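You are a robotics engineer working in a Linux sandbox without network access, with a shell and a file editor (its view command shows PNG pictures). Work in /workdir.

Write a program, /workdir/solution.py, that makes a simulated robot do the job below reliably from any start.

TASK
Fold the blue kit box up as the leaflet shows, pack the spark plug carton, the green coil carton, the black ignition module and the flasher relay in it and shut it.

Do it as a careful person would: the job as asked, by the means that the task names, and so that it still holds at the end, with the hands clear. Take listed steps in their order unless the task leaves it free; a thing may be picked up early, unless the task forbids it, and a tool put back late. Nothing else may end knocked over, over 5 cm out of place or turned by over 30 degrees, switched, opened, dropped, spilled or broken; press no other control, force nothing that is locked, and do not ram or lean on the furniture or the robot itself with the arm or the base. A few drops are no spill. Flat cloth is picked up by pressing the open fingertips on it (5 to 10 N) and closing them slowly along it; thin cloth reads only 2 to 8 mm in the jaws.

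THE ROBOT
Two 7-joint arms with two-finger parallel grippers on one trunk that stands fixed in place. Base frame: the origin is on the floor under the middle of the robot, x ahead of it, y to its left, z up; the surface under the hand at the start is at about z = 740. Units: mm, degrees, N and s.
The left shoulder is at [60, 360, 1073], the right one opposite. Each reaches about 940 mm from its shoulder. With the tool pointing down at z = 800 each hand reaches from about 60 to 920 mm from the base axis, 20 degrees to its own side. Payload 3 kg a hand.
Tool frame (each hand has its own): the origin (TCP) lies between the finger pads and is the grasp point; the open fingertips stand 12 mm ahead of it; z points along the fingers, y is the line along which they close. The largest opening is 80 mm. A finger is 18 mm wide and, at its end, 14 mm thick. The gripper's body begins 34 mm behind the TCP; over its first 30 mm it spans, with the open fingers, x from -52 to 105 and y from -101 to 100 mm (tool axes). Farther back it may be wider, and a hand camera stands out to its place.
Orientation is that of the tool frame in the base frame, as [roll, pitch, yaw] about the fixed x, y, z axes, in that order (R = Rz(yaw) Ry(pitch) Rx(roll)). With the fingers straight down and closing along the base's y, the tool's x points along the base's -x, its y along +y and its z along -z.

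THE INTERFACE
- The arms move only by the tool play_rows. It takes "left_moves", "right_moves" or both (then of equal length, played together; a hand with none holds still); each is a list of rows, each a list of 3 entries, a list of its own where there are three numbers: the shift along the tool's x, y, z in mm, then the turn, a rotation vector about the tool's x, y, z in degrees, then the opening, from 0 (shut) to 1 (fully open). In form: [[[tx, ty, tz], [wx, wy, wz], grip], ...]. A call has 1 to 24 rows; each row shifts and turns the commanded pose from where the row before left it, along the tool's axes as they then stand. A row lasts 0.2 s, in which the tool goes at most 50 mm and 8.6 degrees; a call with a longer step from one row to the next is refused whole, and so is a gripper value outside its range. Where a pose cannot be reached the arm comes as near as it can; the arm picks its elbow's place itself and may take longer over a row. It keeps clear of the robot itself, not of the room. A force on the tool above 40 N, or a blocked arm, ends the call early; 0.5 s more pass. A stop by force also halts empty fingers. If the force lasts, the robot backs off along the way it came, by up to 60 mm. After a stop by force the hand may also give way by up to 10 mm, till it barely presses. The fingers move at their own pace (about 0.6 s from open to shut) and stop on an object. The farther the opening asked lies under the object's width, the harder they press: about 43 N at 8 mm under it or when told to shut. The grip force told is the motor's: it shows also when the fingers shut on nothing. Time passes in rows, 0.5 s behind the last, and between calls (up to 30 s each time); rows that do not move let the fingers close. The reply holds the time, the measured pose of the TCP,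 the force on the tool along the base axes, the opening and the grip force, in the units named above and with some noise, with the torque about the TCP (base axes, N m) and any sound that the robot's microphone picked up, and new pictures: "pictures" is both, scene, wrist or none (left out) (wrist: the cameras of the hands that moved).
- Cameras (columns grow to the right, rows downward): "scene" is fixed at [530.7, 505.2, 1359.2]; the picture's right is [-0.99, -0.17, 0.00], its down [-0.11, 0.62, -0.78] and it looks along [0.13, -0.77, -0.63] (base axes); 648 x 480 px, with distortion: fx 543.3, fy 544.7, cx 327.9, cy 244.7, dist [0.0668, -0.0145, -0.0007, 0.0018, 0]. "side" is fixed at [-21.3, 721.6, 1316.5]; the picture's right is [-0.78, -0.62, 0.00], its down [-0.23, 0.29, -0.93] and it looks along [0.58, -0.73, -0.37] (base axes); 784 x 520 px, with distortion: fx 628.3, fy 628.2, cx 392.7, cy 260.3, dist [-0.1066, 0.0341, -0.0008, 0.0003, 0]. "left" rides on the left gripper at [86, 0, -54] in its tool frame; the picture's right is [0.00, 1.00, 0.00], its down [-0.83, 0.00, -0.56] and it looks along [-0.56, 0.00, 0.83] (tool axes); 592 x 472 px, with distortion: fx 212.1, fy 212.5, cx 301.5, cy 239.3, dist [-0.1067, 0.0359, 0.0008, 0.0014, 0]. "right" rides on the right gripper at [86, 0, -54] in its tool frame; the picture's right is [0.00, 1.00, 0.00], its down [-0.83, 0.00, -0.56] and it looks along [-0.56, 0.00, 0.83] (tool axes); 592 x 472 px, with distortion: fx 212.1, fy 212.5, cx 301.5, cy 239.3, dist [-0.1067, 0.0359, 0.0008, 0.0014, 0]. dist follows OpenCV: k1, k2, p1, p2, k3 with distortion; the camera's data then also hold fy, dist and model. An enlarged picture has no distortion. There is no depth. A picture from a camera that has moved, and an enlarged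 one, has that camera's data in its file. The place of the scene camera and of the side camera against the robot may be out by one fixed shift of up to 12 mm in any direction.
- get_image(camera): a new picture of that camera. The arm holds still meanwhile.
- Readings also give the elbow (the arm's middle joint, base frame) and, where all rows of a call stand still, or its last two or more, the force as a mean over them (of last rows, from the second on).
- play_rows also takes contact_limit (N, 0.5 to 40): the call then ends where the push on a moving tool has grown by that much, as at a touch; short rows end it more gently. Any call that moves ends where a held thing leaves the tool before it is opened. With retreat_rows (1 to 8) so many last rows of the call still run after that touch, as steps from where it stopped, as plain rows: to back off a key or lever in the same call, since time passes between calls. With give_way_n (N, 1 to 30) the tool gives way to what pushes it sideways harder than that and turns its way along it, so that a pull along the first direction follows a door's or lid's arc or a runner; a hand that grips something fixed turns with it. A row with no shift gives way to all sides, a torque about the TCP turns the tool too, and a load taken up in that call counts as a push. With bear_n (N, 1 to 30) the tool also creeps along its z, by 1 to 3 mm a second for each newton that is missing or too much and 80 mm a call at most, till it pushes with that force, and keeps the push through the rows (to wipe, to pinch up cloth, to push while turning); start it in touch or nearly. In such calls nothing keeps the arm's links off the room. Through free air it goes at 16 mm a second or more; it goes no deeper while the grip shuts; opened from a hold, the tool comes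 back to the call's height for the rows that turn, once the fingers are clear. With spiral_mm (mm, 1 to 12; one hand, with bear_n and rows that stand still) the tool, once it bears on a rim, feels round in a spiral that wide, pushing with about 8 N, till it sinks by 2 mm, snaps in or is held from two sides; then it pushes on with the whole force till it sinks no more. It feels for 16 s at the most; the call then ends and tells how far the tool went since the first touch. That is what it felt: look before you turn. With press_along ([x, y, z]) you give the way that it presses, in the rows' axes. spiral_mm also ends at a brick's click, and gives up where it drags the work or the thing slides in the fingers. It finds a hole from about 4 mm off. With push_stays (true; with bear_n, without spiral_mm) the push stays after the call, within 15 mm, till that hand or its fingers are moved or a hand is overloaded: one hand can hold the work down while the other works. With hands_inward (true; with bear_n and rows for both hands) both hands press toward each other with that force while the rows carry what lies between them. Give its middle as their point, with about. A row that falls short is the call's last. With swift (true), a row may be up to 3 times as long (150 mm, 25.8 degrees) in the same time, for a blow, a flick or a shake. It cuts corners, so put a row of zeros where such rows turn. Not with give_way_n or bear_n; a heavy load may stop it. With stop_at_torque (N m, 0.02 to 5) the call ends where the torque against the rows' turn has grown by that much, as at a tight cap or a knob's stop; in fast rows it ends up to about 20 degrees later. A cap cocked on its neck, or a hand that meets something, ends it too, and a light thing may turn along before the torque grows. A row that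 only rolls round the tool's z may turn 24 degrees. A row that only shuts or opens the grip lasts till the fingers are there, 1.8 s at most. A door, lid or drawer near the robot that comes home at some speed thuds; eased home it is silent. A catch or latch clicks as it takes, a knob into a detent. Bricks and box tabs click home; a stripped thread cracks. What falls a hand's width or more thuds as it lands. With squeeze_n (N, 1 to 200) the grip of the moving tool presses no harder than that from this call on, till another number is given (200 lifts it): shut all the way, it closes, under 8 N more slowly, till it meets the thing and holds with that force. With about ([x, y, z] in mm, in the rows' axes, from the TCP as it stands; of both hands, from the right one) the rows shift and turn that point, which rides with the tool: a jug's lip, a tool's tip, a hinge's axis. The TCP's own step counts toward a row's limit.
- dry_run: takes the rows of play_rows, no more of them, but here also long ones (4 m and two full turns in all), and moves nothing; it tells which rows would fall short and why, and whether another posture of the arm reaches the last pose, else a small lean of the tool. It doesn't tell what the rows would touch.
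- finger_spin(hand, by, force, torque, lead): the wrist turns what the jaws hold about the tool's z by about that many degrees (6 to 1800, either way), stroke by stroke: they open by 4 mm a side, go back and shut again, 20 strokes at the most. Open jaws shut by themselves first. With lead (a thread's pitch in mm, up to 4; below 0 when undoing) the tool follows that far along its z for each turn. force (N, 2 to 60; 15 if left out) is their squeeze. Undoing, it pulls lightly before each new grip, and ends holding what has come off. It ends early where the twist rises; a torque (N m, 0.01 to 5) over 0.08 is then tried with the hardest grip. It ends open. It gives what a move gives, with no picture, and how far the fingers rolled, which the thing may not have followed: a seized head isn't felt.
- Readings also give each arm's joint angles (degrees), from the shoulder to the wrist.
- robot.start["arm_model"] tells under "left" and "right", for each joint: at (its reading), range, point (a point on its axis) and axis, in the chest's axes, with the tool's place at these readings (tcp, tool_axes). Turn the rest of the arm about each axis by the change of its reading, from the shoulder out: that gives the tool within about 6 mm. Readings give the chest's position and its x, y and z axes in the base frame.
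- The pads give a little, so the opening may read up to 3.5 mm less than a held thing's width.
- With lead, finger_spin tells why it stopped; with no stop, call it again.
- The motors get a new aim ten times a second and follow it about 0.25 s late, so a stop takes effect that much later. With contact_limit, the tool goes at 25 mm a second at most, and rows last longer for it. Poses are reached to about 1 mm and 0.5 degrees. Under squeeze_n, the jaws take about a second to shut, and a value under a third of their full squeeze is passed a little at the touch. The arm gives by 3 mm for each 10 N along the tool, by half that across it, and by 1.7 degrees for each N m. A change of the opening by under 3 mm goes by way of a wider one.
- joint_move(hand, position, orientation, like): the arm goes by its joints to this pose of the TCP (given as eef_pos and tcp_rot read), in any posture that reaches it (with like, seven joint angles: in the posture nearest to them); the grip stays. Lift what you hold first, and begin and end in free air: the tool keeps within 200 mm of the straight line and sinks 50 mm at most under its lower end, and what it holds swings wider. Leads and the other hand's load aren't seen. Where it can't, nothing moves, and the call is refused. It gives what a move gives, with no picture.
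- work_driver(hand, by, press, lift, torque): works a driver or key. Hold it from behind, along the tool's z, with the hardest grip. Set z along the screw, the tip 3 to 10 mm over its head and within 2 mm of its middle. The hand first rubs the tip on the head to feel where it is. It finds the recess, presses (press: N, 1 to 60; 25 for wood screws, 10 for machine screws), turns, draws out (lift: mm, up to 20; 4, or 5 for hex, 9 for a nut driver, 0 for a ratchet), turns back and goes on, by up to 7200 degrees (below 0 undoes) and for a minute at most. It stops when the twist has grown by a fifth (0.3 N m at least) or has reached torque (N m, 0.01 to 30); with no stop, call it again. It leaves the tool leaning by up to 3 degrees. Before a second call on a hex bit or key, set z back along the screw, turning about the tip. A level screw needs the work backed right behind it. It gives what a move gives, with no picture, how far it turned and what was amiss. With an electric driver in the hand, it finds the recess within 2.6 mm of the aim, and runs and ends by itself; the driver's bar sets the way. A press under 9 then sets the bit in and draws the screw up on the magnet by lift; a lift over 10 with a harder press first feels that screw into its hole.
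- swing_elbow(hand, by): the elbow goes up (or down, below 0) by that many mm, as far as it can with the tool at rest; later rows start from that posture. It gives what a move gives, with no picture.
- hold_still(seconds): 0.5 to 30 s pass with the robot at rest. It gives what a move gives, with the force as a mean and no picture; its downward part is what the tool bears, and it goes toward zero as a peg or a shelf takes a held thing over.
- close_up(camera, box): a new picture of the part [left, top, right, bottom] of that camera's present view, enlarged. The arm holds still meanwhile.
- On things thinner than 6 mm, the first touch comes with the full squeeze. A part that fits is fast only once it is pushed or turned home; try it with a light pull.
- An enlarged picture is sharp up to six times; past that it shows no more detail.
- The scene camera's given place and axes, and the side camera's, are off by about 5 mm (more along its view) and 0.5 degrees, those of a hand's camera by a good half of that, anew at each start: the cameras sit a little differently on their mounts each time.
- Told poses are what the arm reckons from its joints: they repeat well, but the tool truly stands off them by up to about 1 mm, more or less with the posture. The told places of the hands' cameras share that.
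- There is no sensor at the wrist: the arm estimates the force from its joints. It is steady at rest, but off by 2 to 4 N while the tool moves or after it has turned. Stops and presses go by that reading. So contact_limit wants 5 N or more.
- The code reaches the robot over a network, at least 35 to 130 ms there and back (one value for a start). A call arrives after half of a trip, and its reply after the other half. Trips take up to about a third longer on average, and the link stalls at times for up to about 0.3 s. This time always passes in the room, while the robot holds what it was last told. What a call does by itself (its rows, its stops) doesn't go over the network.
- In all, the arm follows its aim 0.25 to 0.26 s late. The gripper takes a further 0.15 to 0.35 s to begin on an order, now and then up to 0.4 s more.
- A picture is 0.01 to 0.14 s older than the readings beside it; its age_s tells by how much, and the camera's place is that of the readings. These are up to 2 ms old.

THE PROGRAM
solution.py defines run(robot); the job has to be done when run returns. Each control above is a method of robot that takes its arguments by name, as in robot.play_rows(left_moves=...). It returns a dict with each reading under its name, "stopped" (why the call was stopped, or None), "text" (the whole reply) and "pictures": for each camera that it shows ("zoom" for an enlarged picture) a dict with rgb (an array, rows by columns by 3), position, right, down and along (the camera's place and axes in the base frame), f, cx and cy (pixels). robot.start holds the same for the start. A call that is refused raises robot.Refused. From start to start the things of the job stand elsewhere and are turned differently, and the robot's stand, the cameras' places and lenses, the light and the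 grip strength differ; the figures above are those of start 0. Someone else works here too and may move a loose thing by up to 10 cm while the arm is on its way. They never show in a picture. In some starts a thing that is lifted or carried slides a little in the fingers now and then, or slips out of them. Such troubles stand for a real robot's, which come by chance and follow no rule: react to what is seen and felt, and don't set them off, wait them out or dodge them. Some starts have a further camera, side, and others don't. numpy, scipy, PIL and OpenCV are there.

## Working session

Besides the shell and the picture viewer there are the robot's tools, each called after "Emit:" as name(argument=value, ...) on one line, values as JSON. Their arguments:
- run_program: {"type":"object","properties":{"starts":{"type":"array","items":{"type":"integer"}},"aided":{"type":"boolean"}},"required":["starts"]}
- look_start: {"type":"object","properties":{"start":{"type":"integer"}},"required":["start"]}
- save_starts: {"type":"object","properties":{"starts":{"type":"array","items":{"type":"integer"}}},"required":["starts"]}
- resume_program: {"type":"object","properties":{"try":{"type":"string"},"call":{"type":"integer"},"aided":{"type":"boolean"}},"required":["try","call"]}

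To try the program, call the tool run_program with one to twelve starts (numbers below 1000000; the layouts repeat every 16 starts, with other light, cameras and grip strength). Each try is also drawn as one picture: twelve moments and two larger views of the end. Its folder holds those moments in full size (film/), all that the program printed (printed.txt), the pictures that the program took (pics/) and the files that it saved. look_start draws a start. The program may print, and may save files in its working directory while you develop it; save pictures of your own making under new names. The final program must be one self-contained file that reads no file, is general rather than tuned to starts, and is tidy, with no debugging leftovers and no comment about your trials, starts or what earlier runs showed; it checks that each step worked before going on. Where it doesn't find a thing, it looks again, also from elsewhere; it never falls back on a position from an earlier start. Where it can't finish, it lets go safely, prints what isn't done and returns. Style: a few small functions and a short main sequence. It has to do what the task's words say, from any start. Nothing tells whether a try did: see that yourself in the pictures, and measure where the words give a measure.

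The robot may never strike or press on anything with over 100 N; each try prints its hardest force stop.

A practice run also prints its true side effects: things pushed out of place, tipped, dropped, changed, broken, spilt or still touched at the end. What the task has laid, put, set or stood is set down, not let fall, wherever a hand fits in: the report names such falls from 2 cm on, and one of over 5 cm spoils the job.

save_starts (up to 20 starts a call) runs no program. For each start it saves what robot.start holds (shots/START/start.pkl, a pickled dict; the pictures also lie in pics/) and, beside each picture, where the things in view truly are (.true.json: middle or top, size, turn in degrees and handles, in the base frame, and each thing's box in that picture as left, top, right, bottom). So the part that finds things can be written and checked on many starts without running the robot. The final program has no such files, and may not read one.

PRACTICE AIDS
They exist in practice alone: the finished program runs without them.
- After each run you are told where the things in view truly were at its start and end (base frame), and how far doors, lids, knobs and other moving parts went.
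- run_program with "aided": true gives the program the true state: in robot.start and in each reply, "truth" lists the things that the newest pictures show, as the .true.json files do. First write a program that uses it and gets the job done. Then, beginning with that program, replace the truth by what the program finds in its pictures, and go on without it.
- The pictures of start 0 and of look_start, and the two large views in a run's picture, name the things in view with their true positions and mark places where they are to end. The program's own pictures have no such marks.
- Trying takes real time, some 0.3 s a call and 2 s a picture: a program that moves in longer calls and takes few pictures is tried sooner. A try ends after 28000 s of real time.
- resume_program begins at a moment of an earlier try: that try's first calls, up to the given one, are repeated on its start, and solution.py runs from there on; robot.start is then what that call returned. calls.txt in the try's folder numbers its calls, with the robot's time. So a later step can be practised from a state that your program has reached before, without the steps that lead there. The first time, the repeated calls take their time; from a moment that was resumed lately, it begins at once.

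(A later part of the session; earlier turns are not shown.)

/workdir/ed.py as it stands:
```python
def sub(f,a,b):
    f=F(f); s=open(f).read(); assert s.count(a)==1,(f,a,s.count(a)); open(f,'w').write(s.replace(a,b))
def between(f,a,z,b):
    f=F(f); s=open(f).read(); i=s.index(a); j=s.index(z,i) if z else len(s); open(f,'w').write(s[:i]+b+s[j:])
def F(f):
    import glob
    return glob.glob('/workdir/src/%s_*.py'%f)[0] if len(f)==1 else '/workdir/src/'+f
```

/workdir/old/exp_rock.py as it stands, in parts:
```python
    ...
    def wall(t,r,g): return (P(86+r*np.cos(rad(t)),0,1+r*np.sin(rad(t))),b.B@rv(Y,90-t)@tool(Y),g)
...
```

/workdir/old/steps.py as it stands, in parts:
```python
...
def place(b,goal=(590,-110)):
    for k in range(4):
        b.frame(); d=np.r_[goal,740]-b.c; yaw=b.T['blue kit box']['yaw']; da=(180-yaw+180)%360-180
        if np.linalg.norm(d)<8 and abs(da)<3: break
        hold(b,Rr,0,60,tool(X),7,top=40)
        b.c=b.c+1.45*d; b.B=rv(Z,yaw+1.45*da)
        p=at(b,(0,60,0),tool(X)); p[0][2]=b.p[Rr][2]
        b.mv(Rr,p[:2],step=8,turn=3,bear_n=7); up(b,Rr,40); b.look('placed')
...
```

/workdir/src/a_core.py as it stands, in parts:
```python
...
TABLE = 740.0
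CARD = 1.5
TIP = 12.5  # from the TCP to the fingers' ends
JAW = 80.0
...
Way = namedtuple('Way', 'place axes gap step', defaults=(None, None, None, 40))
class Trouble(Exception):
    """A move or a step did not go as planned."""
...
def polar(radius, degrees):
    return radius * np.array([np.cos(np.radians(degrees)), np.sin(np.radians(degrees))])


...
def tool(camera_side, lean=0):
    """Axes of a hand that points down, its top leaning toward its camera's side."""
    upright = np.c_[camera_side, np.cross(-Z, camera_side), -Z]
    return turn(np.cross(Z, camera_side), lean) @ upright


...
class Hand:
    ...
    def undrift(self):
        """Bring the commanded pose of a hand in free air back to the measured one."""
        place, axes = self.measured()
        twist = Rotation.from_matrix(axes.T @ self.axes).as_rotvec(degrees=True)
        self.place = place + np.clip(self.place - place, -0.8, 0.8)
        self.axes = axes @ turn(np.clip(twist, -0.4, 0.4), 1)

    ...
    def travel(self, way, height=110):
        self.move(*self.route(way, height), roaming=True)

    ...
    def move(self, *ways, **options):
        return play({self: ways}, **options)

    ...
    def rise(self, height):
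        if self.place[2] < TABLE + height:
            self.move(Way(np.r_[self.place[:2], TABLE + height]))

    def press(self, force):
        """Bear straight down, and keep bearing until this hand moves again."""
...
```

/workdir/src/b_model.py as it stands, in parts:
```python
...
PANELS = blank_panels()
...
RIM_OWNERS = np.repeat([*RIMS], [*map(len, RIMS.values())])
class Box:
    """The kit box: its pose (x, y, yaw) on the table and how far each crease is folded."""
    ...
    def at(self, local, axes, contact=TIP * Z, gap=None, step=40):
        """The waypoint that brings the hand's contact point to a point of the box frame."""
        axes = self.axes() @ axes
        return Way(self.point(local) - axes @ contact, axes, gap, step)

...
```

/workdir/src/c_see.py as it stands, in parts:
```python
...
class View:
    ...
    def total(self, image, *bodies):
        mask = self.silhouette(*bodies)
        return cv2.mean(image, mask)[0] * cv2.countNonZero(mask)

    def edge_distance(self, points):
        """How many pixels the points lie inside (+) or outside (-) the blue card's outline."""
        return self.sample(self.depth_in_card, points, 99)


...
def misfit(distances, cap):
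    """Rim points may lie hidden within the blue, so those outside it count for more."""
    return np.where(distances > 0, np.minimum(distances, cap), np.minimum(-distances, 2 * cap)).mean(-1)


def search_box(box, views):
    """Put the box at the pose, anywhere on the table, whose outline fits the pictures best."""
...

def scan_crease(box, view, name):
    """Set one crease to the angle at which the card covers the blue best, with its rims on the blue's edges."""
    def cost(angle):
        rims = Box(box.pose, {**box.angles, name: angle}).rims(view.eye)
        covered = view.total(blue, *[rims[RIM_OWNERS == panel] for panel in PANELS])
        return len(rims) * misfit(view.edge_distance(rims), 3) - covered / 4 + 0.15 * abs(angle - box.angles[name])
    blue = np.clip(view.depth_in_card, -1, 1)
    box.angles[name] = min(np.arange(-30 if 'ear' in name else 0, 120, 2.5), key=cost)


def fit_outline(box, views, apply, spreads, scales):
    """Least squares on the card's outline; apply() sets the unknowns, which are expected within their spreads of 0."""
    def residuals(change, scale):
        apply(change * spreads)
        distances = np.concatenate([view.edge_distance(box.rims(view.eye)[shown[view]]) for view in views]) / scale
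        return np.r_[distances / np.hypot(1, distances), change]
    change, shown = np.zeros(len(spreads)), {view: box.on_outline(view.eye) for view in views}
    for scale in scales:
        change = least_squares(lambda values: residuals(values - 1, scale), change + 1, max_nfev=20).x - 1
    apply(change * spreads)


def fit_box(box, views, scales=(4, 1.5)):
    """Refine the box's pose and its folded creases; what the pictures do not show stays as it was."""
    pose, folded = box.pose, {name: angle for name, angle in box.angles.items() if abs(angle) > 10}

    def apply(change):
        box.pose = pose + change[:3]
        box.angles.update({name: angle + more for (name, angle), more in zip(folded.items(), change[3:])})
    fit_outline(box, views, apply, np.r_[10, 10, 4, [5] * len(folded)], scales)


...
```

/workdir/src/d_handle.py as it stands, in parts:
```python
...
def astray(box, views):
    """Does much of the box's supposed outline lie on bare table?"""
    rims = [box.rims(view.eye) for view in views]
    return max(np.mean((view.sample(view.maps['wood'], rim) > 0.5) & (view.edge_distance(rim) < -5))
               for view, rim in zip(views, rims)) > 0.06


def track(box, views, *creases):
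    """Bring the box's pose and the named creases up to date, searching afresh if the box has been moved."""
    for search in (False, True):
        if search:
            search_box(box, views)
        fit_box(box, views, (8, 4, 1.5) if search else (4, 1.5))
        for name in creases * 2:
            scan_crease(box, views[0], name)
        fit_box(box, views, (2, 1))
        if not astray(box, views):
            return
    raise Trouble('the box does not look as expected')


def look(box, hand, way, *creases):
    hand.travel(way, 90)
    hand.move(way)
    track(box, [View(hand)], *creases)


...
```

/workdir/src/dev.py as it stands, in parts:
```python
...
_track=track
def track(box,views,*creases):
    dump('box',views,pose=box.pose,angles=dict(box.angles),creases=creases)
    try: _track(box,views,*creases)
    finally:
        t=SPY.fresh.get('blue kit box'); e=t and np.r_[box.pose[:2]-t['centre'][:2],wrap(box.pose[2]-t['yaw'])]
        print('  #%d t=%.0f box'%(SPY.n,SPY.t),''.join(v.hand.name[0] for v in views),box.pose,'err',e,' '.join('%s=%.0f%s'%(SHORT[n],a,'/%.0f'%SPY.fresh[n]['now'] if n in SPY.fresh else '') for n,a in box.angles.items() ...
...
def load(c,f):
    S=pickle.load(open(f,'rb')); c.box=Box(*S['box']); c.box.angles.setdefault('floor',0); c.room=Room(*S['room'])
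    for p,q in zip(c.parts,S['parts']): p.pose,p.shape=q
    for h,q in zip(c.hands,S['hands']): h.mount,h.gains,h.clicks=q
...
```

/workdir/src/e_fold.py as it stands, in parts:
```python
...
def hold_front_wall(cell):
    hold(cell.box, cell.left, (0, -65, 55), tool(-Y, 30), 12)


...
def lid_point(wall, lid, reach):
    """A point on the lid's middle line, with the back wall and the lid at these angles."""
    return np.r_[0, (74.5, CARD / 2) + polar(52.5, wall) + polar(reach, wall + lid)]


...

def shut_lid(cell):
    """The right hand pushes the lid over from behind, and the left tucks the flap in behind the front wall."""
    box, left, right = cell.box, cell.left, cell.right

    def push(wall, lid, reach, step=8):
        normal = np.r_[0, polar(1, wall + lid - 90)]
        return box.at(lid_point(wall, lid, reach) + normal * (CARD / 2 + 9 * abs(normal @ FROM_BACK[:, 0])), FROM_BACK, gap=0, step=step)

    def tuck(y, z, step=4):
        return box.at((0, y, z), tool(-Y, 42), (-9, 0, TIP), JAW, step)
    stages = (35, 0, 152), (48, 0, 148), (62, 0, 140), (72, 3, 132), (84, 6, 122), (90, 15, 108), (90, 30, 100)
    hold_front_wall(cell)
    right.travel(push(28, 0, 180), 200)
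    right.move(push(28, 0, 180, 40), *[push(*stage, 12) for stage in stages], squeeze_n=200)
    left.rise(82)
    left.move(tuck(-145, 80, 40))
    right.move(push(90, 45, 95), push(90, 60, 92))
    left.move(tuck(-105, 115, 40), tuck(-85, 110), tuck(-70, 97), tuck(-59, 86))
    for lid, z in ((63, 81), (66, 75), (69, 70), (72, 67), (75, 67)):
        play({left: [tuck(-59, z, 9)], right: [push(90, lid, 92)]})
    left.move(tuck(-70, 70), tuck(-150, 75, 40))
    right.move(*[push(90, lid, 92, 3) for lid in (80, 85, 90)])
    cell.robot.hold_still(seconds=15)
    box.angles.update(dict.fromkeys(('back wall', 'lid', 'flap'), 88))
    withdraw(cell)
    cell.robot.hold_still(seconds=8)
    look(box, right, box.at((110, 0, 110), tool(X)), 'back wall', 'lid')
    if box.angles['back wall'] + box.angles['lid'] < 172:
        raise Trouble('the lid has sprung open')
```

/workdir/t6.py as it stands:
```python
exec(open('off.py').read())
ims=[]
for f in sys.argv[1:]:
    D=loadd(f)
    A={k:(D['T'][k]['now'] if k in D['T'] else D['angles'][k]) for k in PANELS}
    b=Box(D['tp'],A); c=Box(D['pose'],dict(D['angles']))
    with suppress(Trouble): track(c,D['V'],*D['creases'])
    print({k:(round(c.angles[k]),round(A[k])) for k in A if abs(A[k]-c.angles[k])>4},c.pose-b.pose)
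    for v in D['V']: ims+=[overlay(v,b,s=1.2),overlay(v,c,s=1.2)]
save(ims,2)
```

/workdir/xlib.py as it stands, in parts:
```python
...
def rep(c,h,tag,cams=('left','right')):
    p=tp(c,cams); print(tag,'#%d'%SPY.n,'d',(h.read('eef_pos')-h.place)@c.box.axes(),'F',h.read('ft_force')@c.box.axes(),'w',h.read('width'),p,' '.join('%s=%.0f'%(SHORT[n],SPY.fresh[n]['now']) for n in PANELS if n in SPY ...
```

View /workdir/pics/a.png

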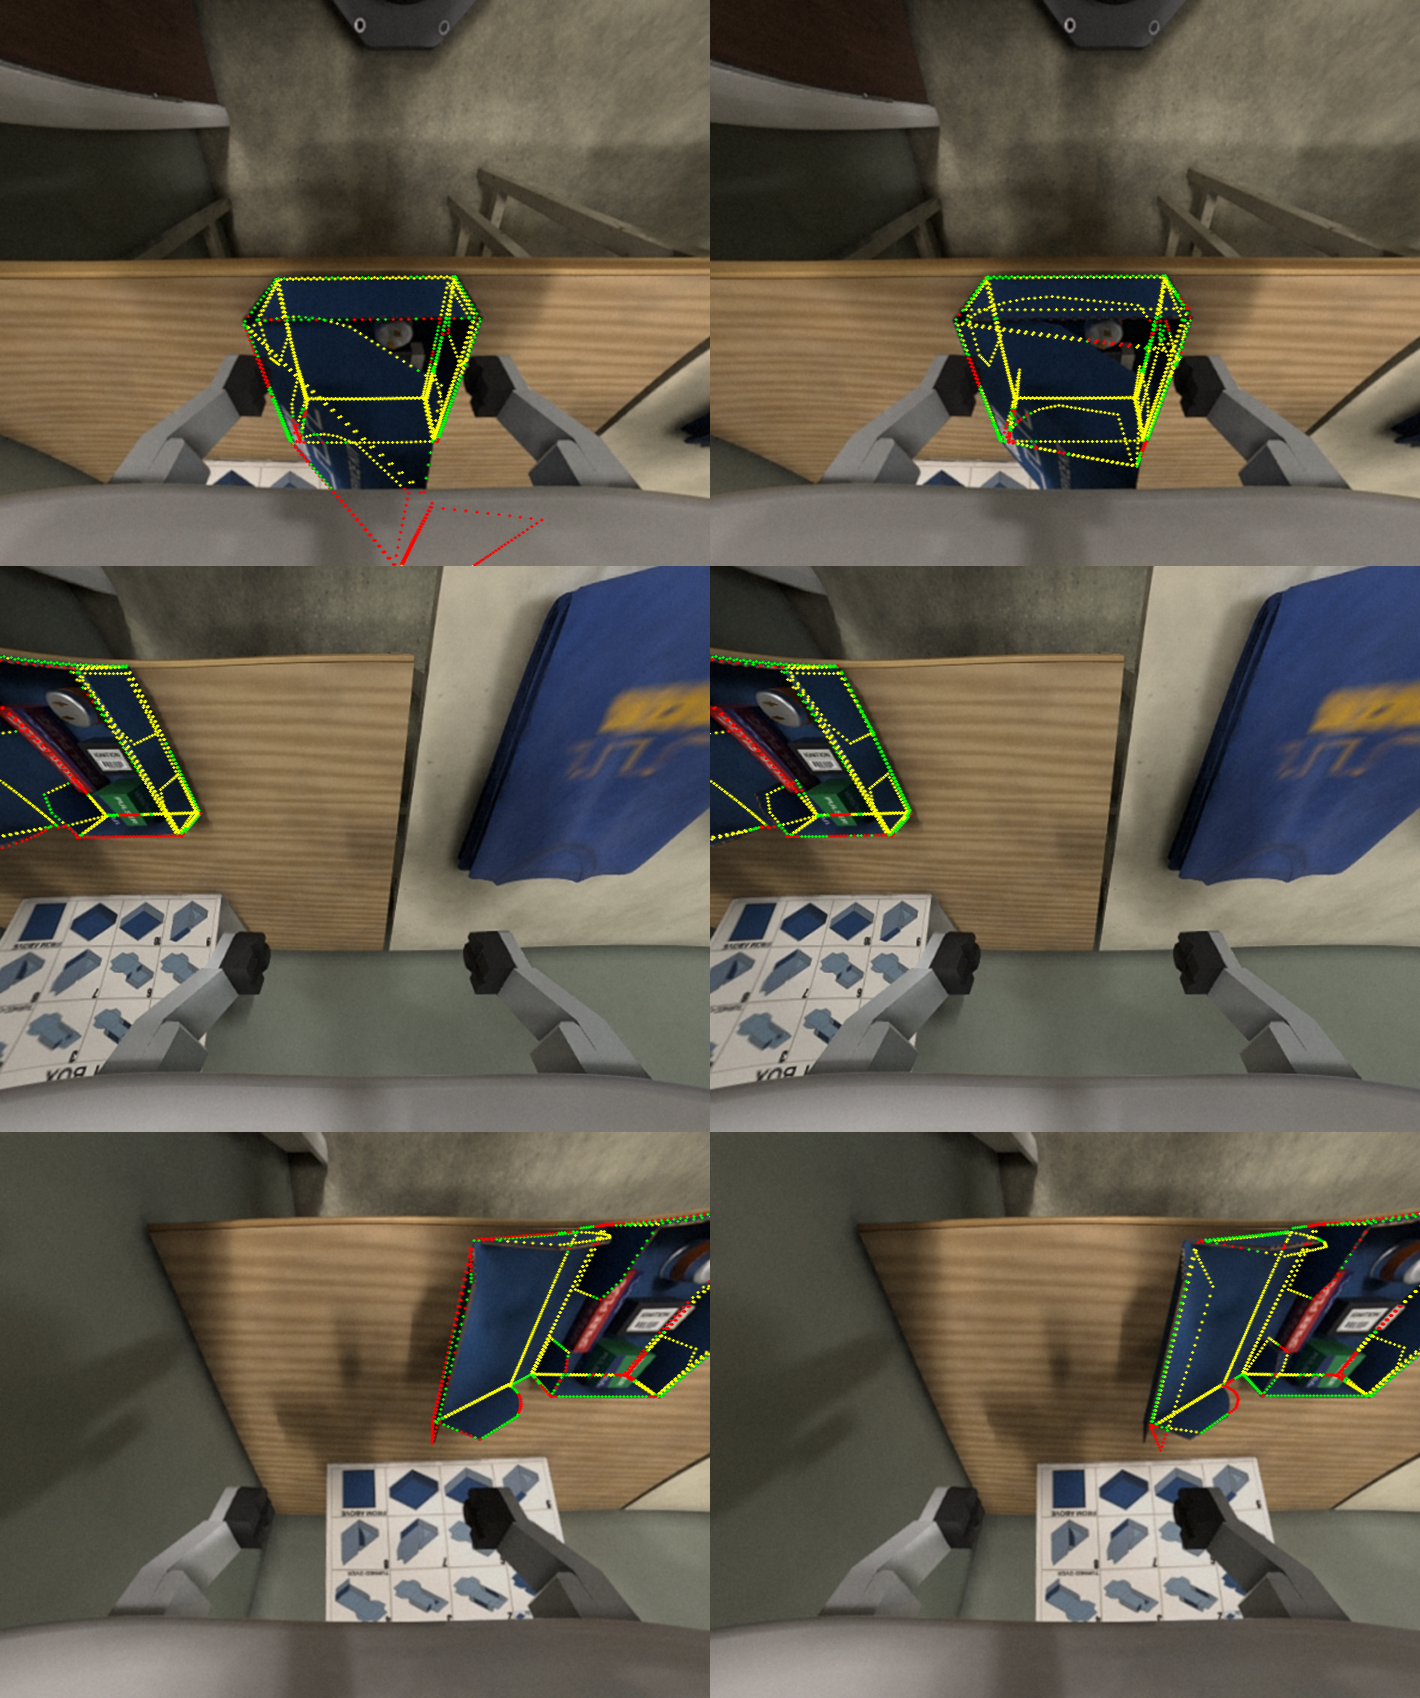

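```bash
cd /workdir && python3 - <<'E'
from ed import *
sub('a','''            self.move(Way(np.r_[self.place[:2], TABLE + height]))
''','''            self.move(Way(np.r_[self.place[:2], TABLE + height]))
            self.undrift()
''')
between('c',"def scan_crease","def fit_outline",'''def scan_crease(box, views, name):
    """Set one crease to the angle at which the card covers the blue best, with its rims on the blue's edges."""
    def cost(angle, view):
        rims = Box(box.pose, {**box.angles, name: angle}).rims(view.eye)
        covered = view.total(blue[view], *[rims[RIM_OWNERS == panel] for panel in PANELS])
        return len(rims) * misfit(view.edge_distance(rims), 3) - covered / 4 + 0.15 * abs(angle - box.angles[name])
    blue = {view: np.clip(view.depth_in_card, -1, 1) for view in views}
    angles = np.arange(-30 if 'ear' in name else 0, 120, 2.5)
    box.angles[name] = min(angles, key=lambda angle: sum(cost(angle, view) for view in views))


''')
between('d','def track(','def look(','''def track(box, views, *creases):
    """Bring the box's pose and the named creases up to date; if that fails, search for it, and then doubt every crease."""
    known = box.angles
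    for search, names in ((False, creases), (True, creases), (True, (*PANELS,)[1:])):
        seen = Box(box.pose, dict(known))
        if search:
            search_box(seen, views)
        fit_box(seen, views, (8, 4, 1.5) if search else (4, 1.5))
        for name in names * 2:
            scan_crease(seen, views, name)
        fit_box(seen, views, (2, 1))
        if not astray(seen, views):
            box.pose = seen.pose
            return known.update({name: seen.angles[name] for name in names})
    raise Trouble('the box does not look as expected')


''')
sub('c',"def fit_box(box, views, scales=(4, 1.5)):","def fit_box(box, views, scales):")
between('e','def shut_lid',None,'''def shut_lid(cell):
    """The right hand pushes the lid over from behind, and the left tucks the flap in behind the front wall."""
    box, left, right = cell.box, cell.left, cell.right

    def push(wall, lid, reach=92, step=8):
        axes, normal = tool(Y, 28), np.r_[0, polar(1, wall + lid - 90)]
        return box.at(lid_point(wall, lid, reach) + normal * (CARD / 2 + 9 * abs(normal @ axes[:, 0])), axes, gap=0, step=step)

    def tuck(lid, direction, reach=31, step=6):
        point = lid_point(90, lid, 142) + np.r_[0, polar(reach, direction)]
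        return box.at(np.maximum(point, (0, -999, 67)), tool(-Y, 42), (-9, 0, TIP), JAW, step)
    stages = (24, 0, 141), (35, 0, 139), (48, 0, 137), (62, 0, 135), (75, 0, 132), (85, 0, 128), (88, 0, 96), (90, 15, 95), (90, 30, 94)
    hold_front_wall(cell)
    right.travel(push(22, 0, 168), 200)
    right.move(push(22, 0, 168, 40), *[push(*stage) for stage in stages], squeeze_n=200)
    left.rise(85)
    left.move(tuck(60, 205, 110, 40))
    right.move(push(90, 45, 93), push(90, 60))
    left.move(tuck(60, 165, 80, 40), tuck(60, 145, 36, 20), *[tuck(60, direction) for direction in (170, 195, 220, 240, 252)])
    for lid, direction in ((63, 257), (66, 262), (69, 267), (72, 272), (75, 275)):
        play({left: [tuck(lid, direction, step=9)], right: [push(90, lid)]})
    left.move(tuck(72, 235, step=9), tuck(60, 205, 110, 40))
    right.move(*[push(90, lid, step=3) for lid in (80, 85, 90)])
    cell.robot.hold_still(seconds=15)
    box.angles.update(dict.fromkeys(('back wall', 'lid', 'flap'), 88))
    right.rise(170)
    cell.robot.hold_still(seconds=8)
    look(box, right, box.at((170, 0, 130), tool(X, 15)), 'back wall', 'lid', 'flap')
    if box.angles['back wall'] + box.angles['lid'] < 172:
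        raise Trouble('the lid has sprung open')
''')
E
cat > x1.py <<'E'
def exp(c):
    load(c,'/workdir/runs/073_start9/state9.pkl')
    global play
    _p=play
    def play(plans,**k):
        r=_p(plans,**k)
        if not k.get('roaming'): h=next(iter(plans)); rep(c,h,h.name[0])
        return r
    shut_lid(c); c.robot.hold_still(seconds=30); rep(c,c.right,'later')
E
./mx x1.py
```

```text
(no output)
```

Emit:
resume_program(try="073_start9", call=472, aided=true)

```text
start 9: the program ran to its end; ended at 974 s after 65 calls; force stops 0; side effects: none; picture: runs/077_start9/film.png
truly, at the start (base frame, mm): blue kit box middle [667.0, -218.0, 741.0], turned -6.0 degrees; spark plug carton middle [727.0, -511.0, 752.0], turned -112.0 degrees; blue kit box inside top [667.0, -217.0, 742.0], turned -6.0 degrees; green coil carton middle [570.0, -546.0, 762.0], turned -95.0 degrees; black ignition module middle [673.0, 182.0, 751.0], turned -128.0 degrees; flasher relay middle [547.0, 131.0, 760.0], turned -85.0 degrees; blue kit box lid flap middle [695.0, 71.0, 741.0], turned to 0.0 degrees (shut 90.0, open 0.0); blue kit box left lid wing middle [584.0, -8.0, 741.0], turned to 0.0 degrees (shut 90.0, open 0.0); blue kit box lid middle [686.0, -22.0, 741.0], turned to 0.0 degrees (shut 90.0, open 0.0); blue kit box left front ear middle [546.0, -308.0, 741.0], turned to -0.0 degrees (shut 90.0, open 0.0); blue kit box left back ear middle [566.0, -108.0, 741.0], turned to 0.0 degrees (shut 90.0, open 0.0); blue kit box inner wall middle [652.0, -375.0, 741.0], turned to -0.0 degrees (shut 90.0, open 0.0); blue kit box wall top middle [654.0, -347.0, 741.0], turned to -0.0 degrees (shut 90.0, open 0.0); blue kit box right lid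 wing middle [789.0, -28.0, 741.0], turned to 0.0 degrees (shut 90.0, open 0.0); blue kit box back wall middle [677.0, -118.0, 741.0], turned to -0.0 degrees (shut 90.0, open 0.0); blue kit box left side middle [555.0, -207.0, 741.0], turned to -0.0 degrees (shut 90.0, open 0.0)
truly, at the end (base frame, mm): blue kit box middle [596.0, -124.0, 741.0], turned 180.0 degrees; spark plug carton middle [588.0, -167.0, 754.0], turned -180.0 degrees; blue kit box inside top [596.0, -126.0, 742.0], turned 180.0 degrees; green coil carton middle [648.0, -117.0, 764.0], turned 0.0 degrees; black ignition module middle [593.0, -102.0, 753.0], turned 90.0 degrees; flasher relay middle [542.0, -102.0, 762.0], turned -21.0 degrees; blue kit box right lid wing middle [513.0, -135.0, 825.0], turned to 89.0 degrees (shut 90.0, open 0.0); blue kit box wall top middle [596.0, -52.0, 793.0], turned to 90.4 degrees (shut 90.0, open 0.0); blue kit box front wall middle [596.0, -49.0, 767.0], turned to 89.5 degrees (shut 90.0, open 0.0); blue kit box inner wall middle [596.0, -55.0, 767.0], turned to 88.8 degrees (shut 90.0, open 0.0); blue kit box right side middle [509.0, -124.0, 767.0], turned to 89.3 degrees (shut 90.0, open 0.0); blue kit box lid flap middle [596.0, -75.0, 886.0], turned to 35.6 degrees (shut 90.0, open 0.0); blue kit box lid middle [596.0, -151.0, 838.0], turned to 56.9 degrees (shut 90.0, open 0.0); blue kit box right back ear middle [537.0, -197.0, 767.0], turned to 89.2 degrees (shut 90.0, open 0.0); blue kit box left side middle [682.0, -125.0, 767.0], turned to 89.3 degrees (shut 90.0, open 0.0); blue kit box left lid wing middle [678.0, -135.0, 825.0], turned to 90.7 degrees (shut 90.0, open 0.0)
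truly, parts that move: blue kit box lid flap turns from 90 (shut) to 0 (open) degrees: 0 at the start, 0 to 70.8 on the way, 35.6 at the end; blue kit box left lid wing turns from 90 (shut) to 0 (open) degrees: 0 at the start, 0 to 91.3 on the way, 90.7 at the end; blue kit box lid turns from 90 (shut) to 0 (open) degrees: 0 at the start, -0.9 to 87.9 on the way, 56.9 at the end; blue kit box left front ear turns from 90 (shut) to 0 (open) degrees: -0 at the start, -0 to 89.9 on the way, 89.9 at the end; blue kit box left back ear turns from 90 (shut) to 0 (open) degrees: 0 at the start, 0 to 90.1 on the way, 89.2 at the end; blue kit box inner wall turns from 90 (shut) to 0 (open) degrees: -0 at the start, -0 to 88.8 on the way, 88.8 at the end; blue kit box wall top turns from 90 (shut) to 0 (open) degrees: -0 at the start, -0 to 90.5 on the way, 90.4 at the end; blue kit box right lid wing turns from 90 (shut) to 0 (open) degrees: 0 at the start, 0 to 89.1 on the way, 89 at the end
```

```bash
cd /workdir && ./lg 260 'parts fl|miny -[34]' | sed 's/FW=90 WT=90//'
```

```text
/workdir/runs/077_start9
l #5 d [ 0.5 -0.2 -0.1] F [-1.3 -3.2  1.3] w 80.0 [ 595. -108.  180.]  IW=89 BW=33 flap=44 NS=89 NBE=91 FS=89 FFE=90 FBE=90
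l #8 d [0. 0. 0.] F [ 2.6 -2.7  9.7] w 79.8 [ 595. -108.  180.]  IW=89 BW=33 flap=44 NS=89 NBE=91 FS=89 FFE=90 FBE=90
r #16 d [0.1 1.1 0.1] F [ 0.1 -3.5 -0.6] w 0.0 [ 596. -108.  180.]  IW=89 BW=90 lid=30 flap=44 NS=89 NBE=91 NWG=89 FS=89 FFE=90 FWG=91
l #19 d [-0.3 -0.4 -5.1] F [ 0.9 -1.2  1.5] w 80.0 [ 596. -108.  180.]  BW=90 lid=29 flap=44 NS=89 NBE=91 NWG=89 FS=89 FWG=91
    drift #19 l [-0.3 -0.4  5.1]
l #22 d [-0.6  0.4 -1.2] F [ 1.2 -1.9  2.3] w 80.0 [ 596. -108.  180.]  BW=90 lid=29 flap=44 NS=89 NBE=91 NWG=89 FBE=90 FWG=91
r #25 d [-0.4  1.1  0.6] F [-0.3 -3.7 -0.4] w 0.0 [ 596. -107.  180.]  BW=90 lid=59 flap=43 NS=89 NBE=91 NWG=89 FS=89 FWG=91
l #28 d [-0.4  0.  -0.7] F [-2.6 -5.3  3.4] w 80.0 [ 596. -118.  180.]  BW=86 lid=69 flap=71 NS=89 NWG=89 FS=89 FBE=89 FWG=91
l #31 d [-0.7 -0.4 -0.7] F [ 1.6 -4.4  2.5] w 80.0 [ 596. -120.  180.]  BW=86 lid=72 flap=69 NS=89 NBE=89 NWG=89 FS=89 FWG=91
l #34 d [-0.8 -0.2 -0.1] F [-1.4 -4.5  2.9] w 80.0 [ 596. -121.  180.]  BW=86 lid=74 flap=69 NS=89 NBE=89 NWG=89 FS=89 FWG=91
l #37 d [-0.6 -0.1 -0.5] F [-1.3 -3.3  3. ] w 80.0 [ 596. -123.  180.]  BW=86 lid=76 flap=69 NS=89 NBE=89 NWG=89 FS=89 FWG=91
l #40 d [ 0.1 -0.7 -1. ] F [ 1.  -2.5  1.9] w 80.0 [ 596. -123.  180.]  BW=87 lid=79 flap=69 NS=89 NBE=89 NWG=89 FS=89 FBE=89 FWG=91
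l #43 d [-0.  -0.1 -0.7] F [ 0.5 -2.2  2. ] w 80.0 [ 596. -124.  180.]  BW=87 lid=80 flap=60 NS=89 NWG=89 FS=89 FBE=89 FWG=91
l #46 d [ 0.  -0.4 -0.5] F [ 1.2 -2.1  2. ] w 80.0 [ 596. -124.  180.]  BW=88 lid=79 flap=44 NS=89 NWG=89 FS=89 FBE=90 FWG=91
r #49 d [-0.3  0.8  2.1] F [ 0.4 -3.8  5.2] w 0.0 [ 596. -124.  180.]  BW=90 lid=88 flap=22 NS=89 NBE=90 NWG=89 FS=89 FBE=90 FWG=91
r #53 d [-0.2  0.4 -0.5] F [ 0.4 -4.6 -0.6] w 0.0 [ 596. -124.  180.]  BW=83 lid=56 flap=34 NS=89 NBE=89 NWG=89 FS=89 FWG=91
r #61 d [-0.2 -0.4 -0.4] F [ 0.5 -1.1 -1.7] w 0.0 [ 596. -124.  180.]  IW=89 BW=83 lid=57 flap=36 NS=89 NBE=89 NWG=89 FS=89 FWG=91
  #62 t=942 box r [ 594.6 -125.1  179.6] err [-1.4 -1.1 -0.4] FW=91/90 WT=98/90 IW=88/89 BW=84/83 lid=89/57 flap=70/36 NS=88/89 NFE=83 NBE=93/89 NWG=95/89 FS=91/89 FFE=92 FBE=101 FWG=108/91
later #65 d [-0.2 -0.4 -0.4] F [ 0.5 -1.1 -1.7] w 0.0 [ 596. -124.  180.]  IW=89 lid=57 flap=36 NS=89 NBE=89 NWG=89 FS=89 FWG=91
```

```bash
cd /workdir && python3 t6.py runs/077_start9/d0062_box.pkl; python3 - <<'E'
from ed import *
between('e','    def tuck(lid','    stages =','''    def tuck(lid, direction, reach, step=6):
        return box.at(lid_point(90, lid, 142) + np.r_[0, polar(reach, direction)], tool(-Y, 42), (-9, 0, TIP), JAW, step)
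''')
between('e','    left.move(tuck(60, 165','    right.move(*[push(90, lid, step=3)','''    left.move(tuck(60, 183, 70, 40), *[tuck(60, *point) for point in ((183, 34), (200, 30), (222, 28.5), (237, 27), (252, 26))])
    for lid in range(62, 75, 3):
        play({left: [tuck(lid, 165 + 1.5 * lid, 36 - lid / 6, 9)], right: [push(90, lid)]})
    left.move(tuck(74, 235, 27), tuck(60, 205, 110, 40))
''')
E
./mx x1.py
```

```text
{'wall top': (98, 90), 'lid': (89, 57), 'flap': (70, 36), 'near wing': (95, 89), 'far back ear': (101, 90), 'far wing': (108, 91)} [-1.35 -1.13 -0.43]
```

View /workdir/pics/a.png

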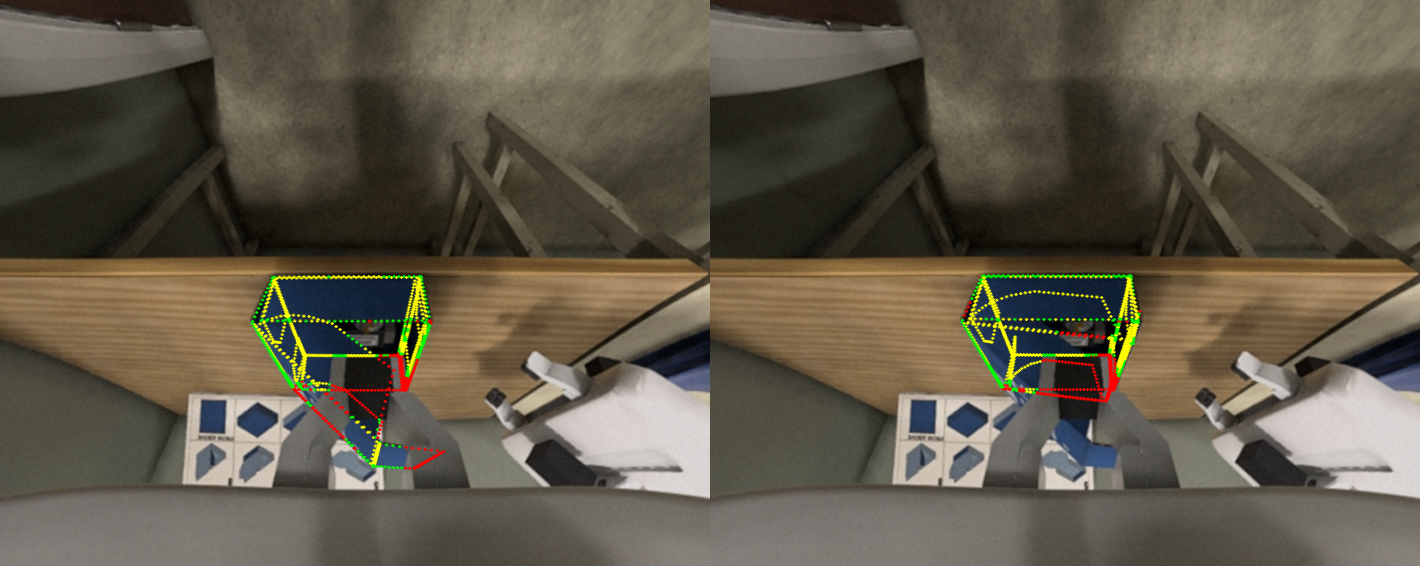

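Emit:
resume_program(try="073_start9", call=472, aided=true)

```text
start 9: the program ran to its end; ended at 972 s after 65 calls; force stops 0; side effects: none; picture: runs/078_start9/film.png
truly, at the start (base frame, mm): blue kit box middle [667.0, -218.0, 741.0], turned -6.0 degrees; spark plug carton middle [727.0, -511.0, 752.0], turned -112.0 degrees; blue kit box inside top [667.0, -217.0, 742.0], turned -6.0 degrees; green coil carton middle [570.0, -546.0, 762.0], turned -95.0 degrees; black ignition module middle [673.0, 182.0, 751.0], turned -128.0 degrees; flasher relay middle [547.0, 131.0, 760.0], turned -85.0 degrees; blue kit box lid flap middle [695.0, 71.0, 741.0], turned to 0.0 degrees (shut 90.0, open 0.0); blue kit box left lid wing middle [584.0, -8.0, 741.0], turned to 0.0 degrees (shut 90.0, open 0.0); blue kit box lid middle [686.0, -22.0, 741.0], turned to 0.0 degrees (shut 90.0, open 0.0); blue kit box left front ear middle [546.0, -308.0, 741.0], turned to -0.0 degrees (shut 90.0, open 0.0); blue kit box left back ear middle [566.0, -108.0, 741.0], turned to 0.0 degrees (shut 90.0, open 0.0); blue kit box inner wall middle [652.0, -375.0, 741.0], turned to -0.0 degrees (shut 90.0, open 0.0); blue kit box wall top middle [654.0, -347.0, 741.0], turned to -0.0 degrees (shut 90.0, open 0.0); blue kit box right lid wing middle [789.0, -28.0, 741.0], turned to 0.0 degrees (shut 90.0, open 0.0); blue kit box back wall middle [677.0, -118.0, 741.0], turned to -0.0 degrees (shut 90.0, open 0.0); blue kit box left side middle [555.0, -207.0, 741.0], turned to -0.0 degrees (shut 90.0, open 0.0)
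truly, at the end (base frame, mm): blue kit box middle [597.0, -111.0, 741.0], turned 180.0 degrees; spark plug carton middle [589.0, -153.0, 754.0], turned -180.0 degrees; blue kit box inside top [597.0, -112.0, 742.0], turned 180.0 degrees; green coil carton middle [649.0, -104.0, 764.0], turned 0.0 degrees; black ignition module middle [594.0, -89.0, 753.0], turned 90.0 degrees; flasher relay middle [543.0, -89.0, 762.0], turned -21.0 degrees; blue kit box wall top middle [597.0, -38.0, 793.0], turned to 90.5 degrees (shut 90.0, open 0.0); blue kit box front wall middle [597.0, -36.0, 767.0], turned to 89.5 degrees (shut 90.0, open 0.0); blue kit box inner wall middle [597.0, -41.0, 767.0], turned to 88.8 degrees (shut 90.0, open 0.0); blue kit box lid flap middle [597.0, -44.0, 772.0], turned to 87.9 degrees (shut 90.0, open 0.0); blue kit box right lid wing middle [514.0, -112.0, 773.0], turned to 88.9 degrees (shut 90.0, open 0.0); blue kit box right side middle [510.0, -111.0, 767.0], turned to 89.3 degrees (shut 90.0, open 0.0); blue kit box lid middle [597.0, -116.0, 793.0], turned to 91.9 degrees (shut 90.0, open 0.0); blue kit box right back ear middle [538.0, -183.0, 767.0], turned to 89.5 degrees (shut 90.0, open 0.0); blue kit box left lid wing middle [679.0, -113.0, 773.0], turned to 90.7 degrees (shut 90.0, open 0.0); blue kit box left side middle [683.0, -111.0, 767.0], turned to 89.3 degrees (shut 90.0, open 0.0)
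truly, parts that move: blue kit box lid flap turns from 90 (shut) to 0 (open) degrees: 0 at the start, 0 to 100.2 on the way, 87.9 at the end; blue kit box left lid wing turns from 90 (shut) to 0 (open) degrees: 0 at the start, 0 to 91.3 on the way, 90.7 at the end; blue kit box lid turns from 90 (shut) to 0 (open) degrees: 0 at the start, -0.9 to 91.9 on the way, 91.9 at the end; blue kit box left front ear turns from 90 (shut) to 0 (open) degrees: -0 at the start, -0 to 90 on the way, 90 at the end; blue kit box left back ear turns from 90 (shut) to 0 (open) degrees: 0 at the start, 0 to 90.1 on the way, 89.5 at the end; blue kit box inner wall turns from 90 (shut) to 0 (open) degrees: -0 at the start, -0 to 88.8 on the way, 88.8 at the end; blue kit box wall top turns from 90 (shut) to 0 (open) degrees: -0 at the start, -0 to 90.5 on the way, 90.5 at the end; blue kit box right lid wing turns from 90 (shut) to 0 (open) degrees: 0 at the start, 0 to 89.1 on the way, 88.9 at the end
```

```bash
cd /workdir && ./lg 260 'parts fl|miny -[34]' | sed 's/FW=90 WT=90//' | tail -15
```

```text
    drift #19 l [-0.3 -0.2  5.2]
l #22 d [-0.1  1.3 -0.7] F [ 1.  -2.2  2.4] w 80.0 [ 596. -108.  180.]  BW=90 lid=29 flap=44 NS=89 NBE=91 NWG=89 FBE=90 FWG=91
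r #25 d [-0.3  1.1  0.5] F [ 0.2 -1.6  0.2] w 0.0 [ 596. -106.  180.]  BW=90 lid=58 flap=44 NS=89 NBE=91 NWG=89 FS=89 FWG=91
l #28 d [ 0.1 -0.  -1.1] F [ 0.2 -5.8  1.5] w 80.0 [ 596. -107.  180.]  BW=85 lid=66 flap=94 NS=89 NBE=89 NWG=89 FS=89 FWG=91
l #31 d [ 0.1  0.7 -0.4] F [-0.9 -3.5  1.2] w 80.0 [ 596. -107.  180.]  BW=85 lid=67 flap=98 NS=89 NBE=89 NWG=89 FS=89 FWG=91
l #34 d [ 0.5  1.2 -1. ] F [ 0.7 -5.1  3.3] w 80.0 [ 596. -108.  180.]  BW=86 lid=70 flap=100 NS=89 NBE=89 NWG=89 FS=89 FWG=91
l #37 d [ 0.4  1.  -0.8] F [ 0.1 -4.8  1.4] w 80.0 [ 596. -109.  180.]  BW=86 lid=72 flap=100 NS=89 NBE=89 NWG=89 FS=89 FWG=91
l #40 d [ 0.2  0.9 -0.7] F [-0.8 -3.7  1.1] w 80.0 [ 596. -109.  180.]  BW=86 lid=75 flap=100 NS=89 NBE=89 NWG=89 FS=89 FWG=91
l #43 d [ 0.2  0.5 -1.6] F [-2.1 -5.9  2.4] w 80.0 [ 597. -111.  180.]  BW=87 lid=78 flap=98 NS=89 NBE=89 NWG=89 FS=89 FWG=91
l #46 d [ 0.2  1.5 -0.8] F [ 0.9 -2.5  3.5] w 80.0 [ 597. -111.  180.]  BW=87 lid=78 flap=94 NS=89 NBE=89 NWG=89 FS=89 FWG=91
r #49 d [-0.3  0.5 -0.1] F [ 0.5 -2.7 -0.5] w 0.0 [ 597. -111.  180.]  BW=88 lid=92 flap=88 NS=89 NBE=90 NWG=89 FS=89 FBE=90 FWG=91
r #53 d [0.1 0.9 0.2] F [ 0.7 -3.  -0.2] w 0.0 [ 597. -111.  180.]  IW=89 BW=88 lid=92 flap=88 NS=89 NBE=90 NWG=89 FS=89 FBE=90 FWG=91
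r #61 d [-0.3  0.1  0.3] F [-0.2  0.2 -2.6] w 0.0 [ 597. -111.  180.]  IW=89 lid=92 flap=88 NS=89 NBE=90 NWG=89 FS=89 FWG=91
  #62 t=939 box r [ 596.1 -111.1  179.6] err [-0.9 -0.1 -0.4] FW=91/90 WT=98/90 IW=88/89 BW=87 lid=95/92 flap=92/88 NS=88/89 NFE=83 NBE=93/90 NWG=95/89 FS=91/89 FFE=92 FBE=101 FWG=108/91
later #65 d [-0.3  0.1  0.3] F [-0.2  0.2 -2.6] w 0.0 [ 597. -111.  180.]  IW=89 lid=92 flap=88 NS=89 NBE=90 NWG=89 FS=89 FWG=91
```

```bash
cd /workdir && python3 - <<'E'
from ed import *
sub('d','''    hand.travel(way, 90)
    hand.move(way)
    track''','''    hand.travel(way._replace(gap=JAW), 90)
    hand.move(way)
    track''')
between('e','def shut_lid',None,'''def on_lid(box, wall, lid, reach=92, step=8):
    """The waypoint at which the shut fingers touch the lid's outer face."""
    axes, normal = tool(Y, 28), np.r_[0, polar(1, wall + lid - 90)]
    return box.at(lid_point(wall, lid, reach) + normal * (CARD / 2 + 9 * abs(normal @ axes[:, 0])), axes, gap=0, step=step)


def on_flap(box, lid, direction, reach, step=6):
    """The waypoint that puts the open fingers' ends in this direction from the flap's crease."""
    return box.at(lid_point(90, lid, 142) + np.r_[0, polar(reach, direction)], tool(-Y, 42), (-9, 0, TIP), JAW, step)


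def raise_lid(cell):
    """Push the back wall upright before the lid's crease bends, so that the wings pass over the ears."""
    box, hand = cell.box, cell.right
    stages = (24, 0, 141), (35, 0, 139), (48, 0, 137), (62, 0, 135), (75, 0, 132), (85, 0, 128), (88, 0, 96), (90, 15, 95), (90, 30, 94)
    hold_front_wall(cell)
    hand.travel(on_lid(box, 22, 0, 168), 200)
    hand.move(on_lid(box, 22, 0, 168, 40), *[on_lid(box, *stage) for stage in stages], squeeze_n=200)


def shut_lid(cell):
    """The right hand lowers the lid while the left, stroking up the flap, tucks it in behind the front wall."""
    box, left, right = cell.box, cell.left, cell.right
    if box.angles['lid'] < 25:
        raise_lid(cell)
    else:
        right.travel(on_lid(box, 88, 12), 210)
        right.move(on_lid(box, 88, 12, step=20), on_lid(box, 90, 30))
    left.travel(on_flap(box, 60, 205, 110), 85)
    left.move(on_flap(box, 60, 205, 110, 40))
    right.move(on_lid(box, 90, 45, 93), on_lid(box, 90, 60))
    start = 139 + min(box.angles['flap'], 44)
    stroke = (start, 34), (200, 30), (222, 28.5), (237, 27), (252, 26)
    left.move(on_flap(box, 60, start, 70, 40), *[on_flap(box, 60, *point) for point in stroke])
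    for lid in range(62, 75, 3):
        play({left: [on_flap(box, lid, 165 + 1.5 * lid, 36 - lid / 6, 9)], right: [on_lid(box, 90, lid)]})
    left.move(on_flap(box, 74, 235, 27), on_flap(box, 60, 205, 110, 40))
    right.move(*[on_lid(box, 90, lid, step=3) for lid in (80, 85, 90)])
    cell.robot.hold_still(seconds=15)
    box.angles.update(dict.fromkeys(('back wall', 'lid', 'flap'), 88))
    right.rise(170)
    cell.robot.hold_still(seconds=8)
    look(box, right, box.at((170, 0, 130), tool(X, 15)), 'back wall', 'lid', 'flap')
    if box.angles['back wall'] + box.angles['lid'] < 174:
        raise Trouble('the lid has sprung open')
''')
E
python3 fake.py && ./mk 0 99 "" 4
```

```text
369 [ 590. -110.  180.] [array([ 582., -154.,   -0.]), array([587., -92., -90.]), array([536., -91.,  60.]), array([ 642., -105.,   90.])]
```

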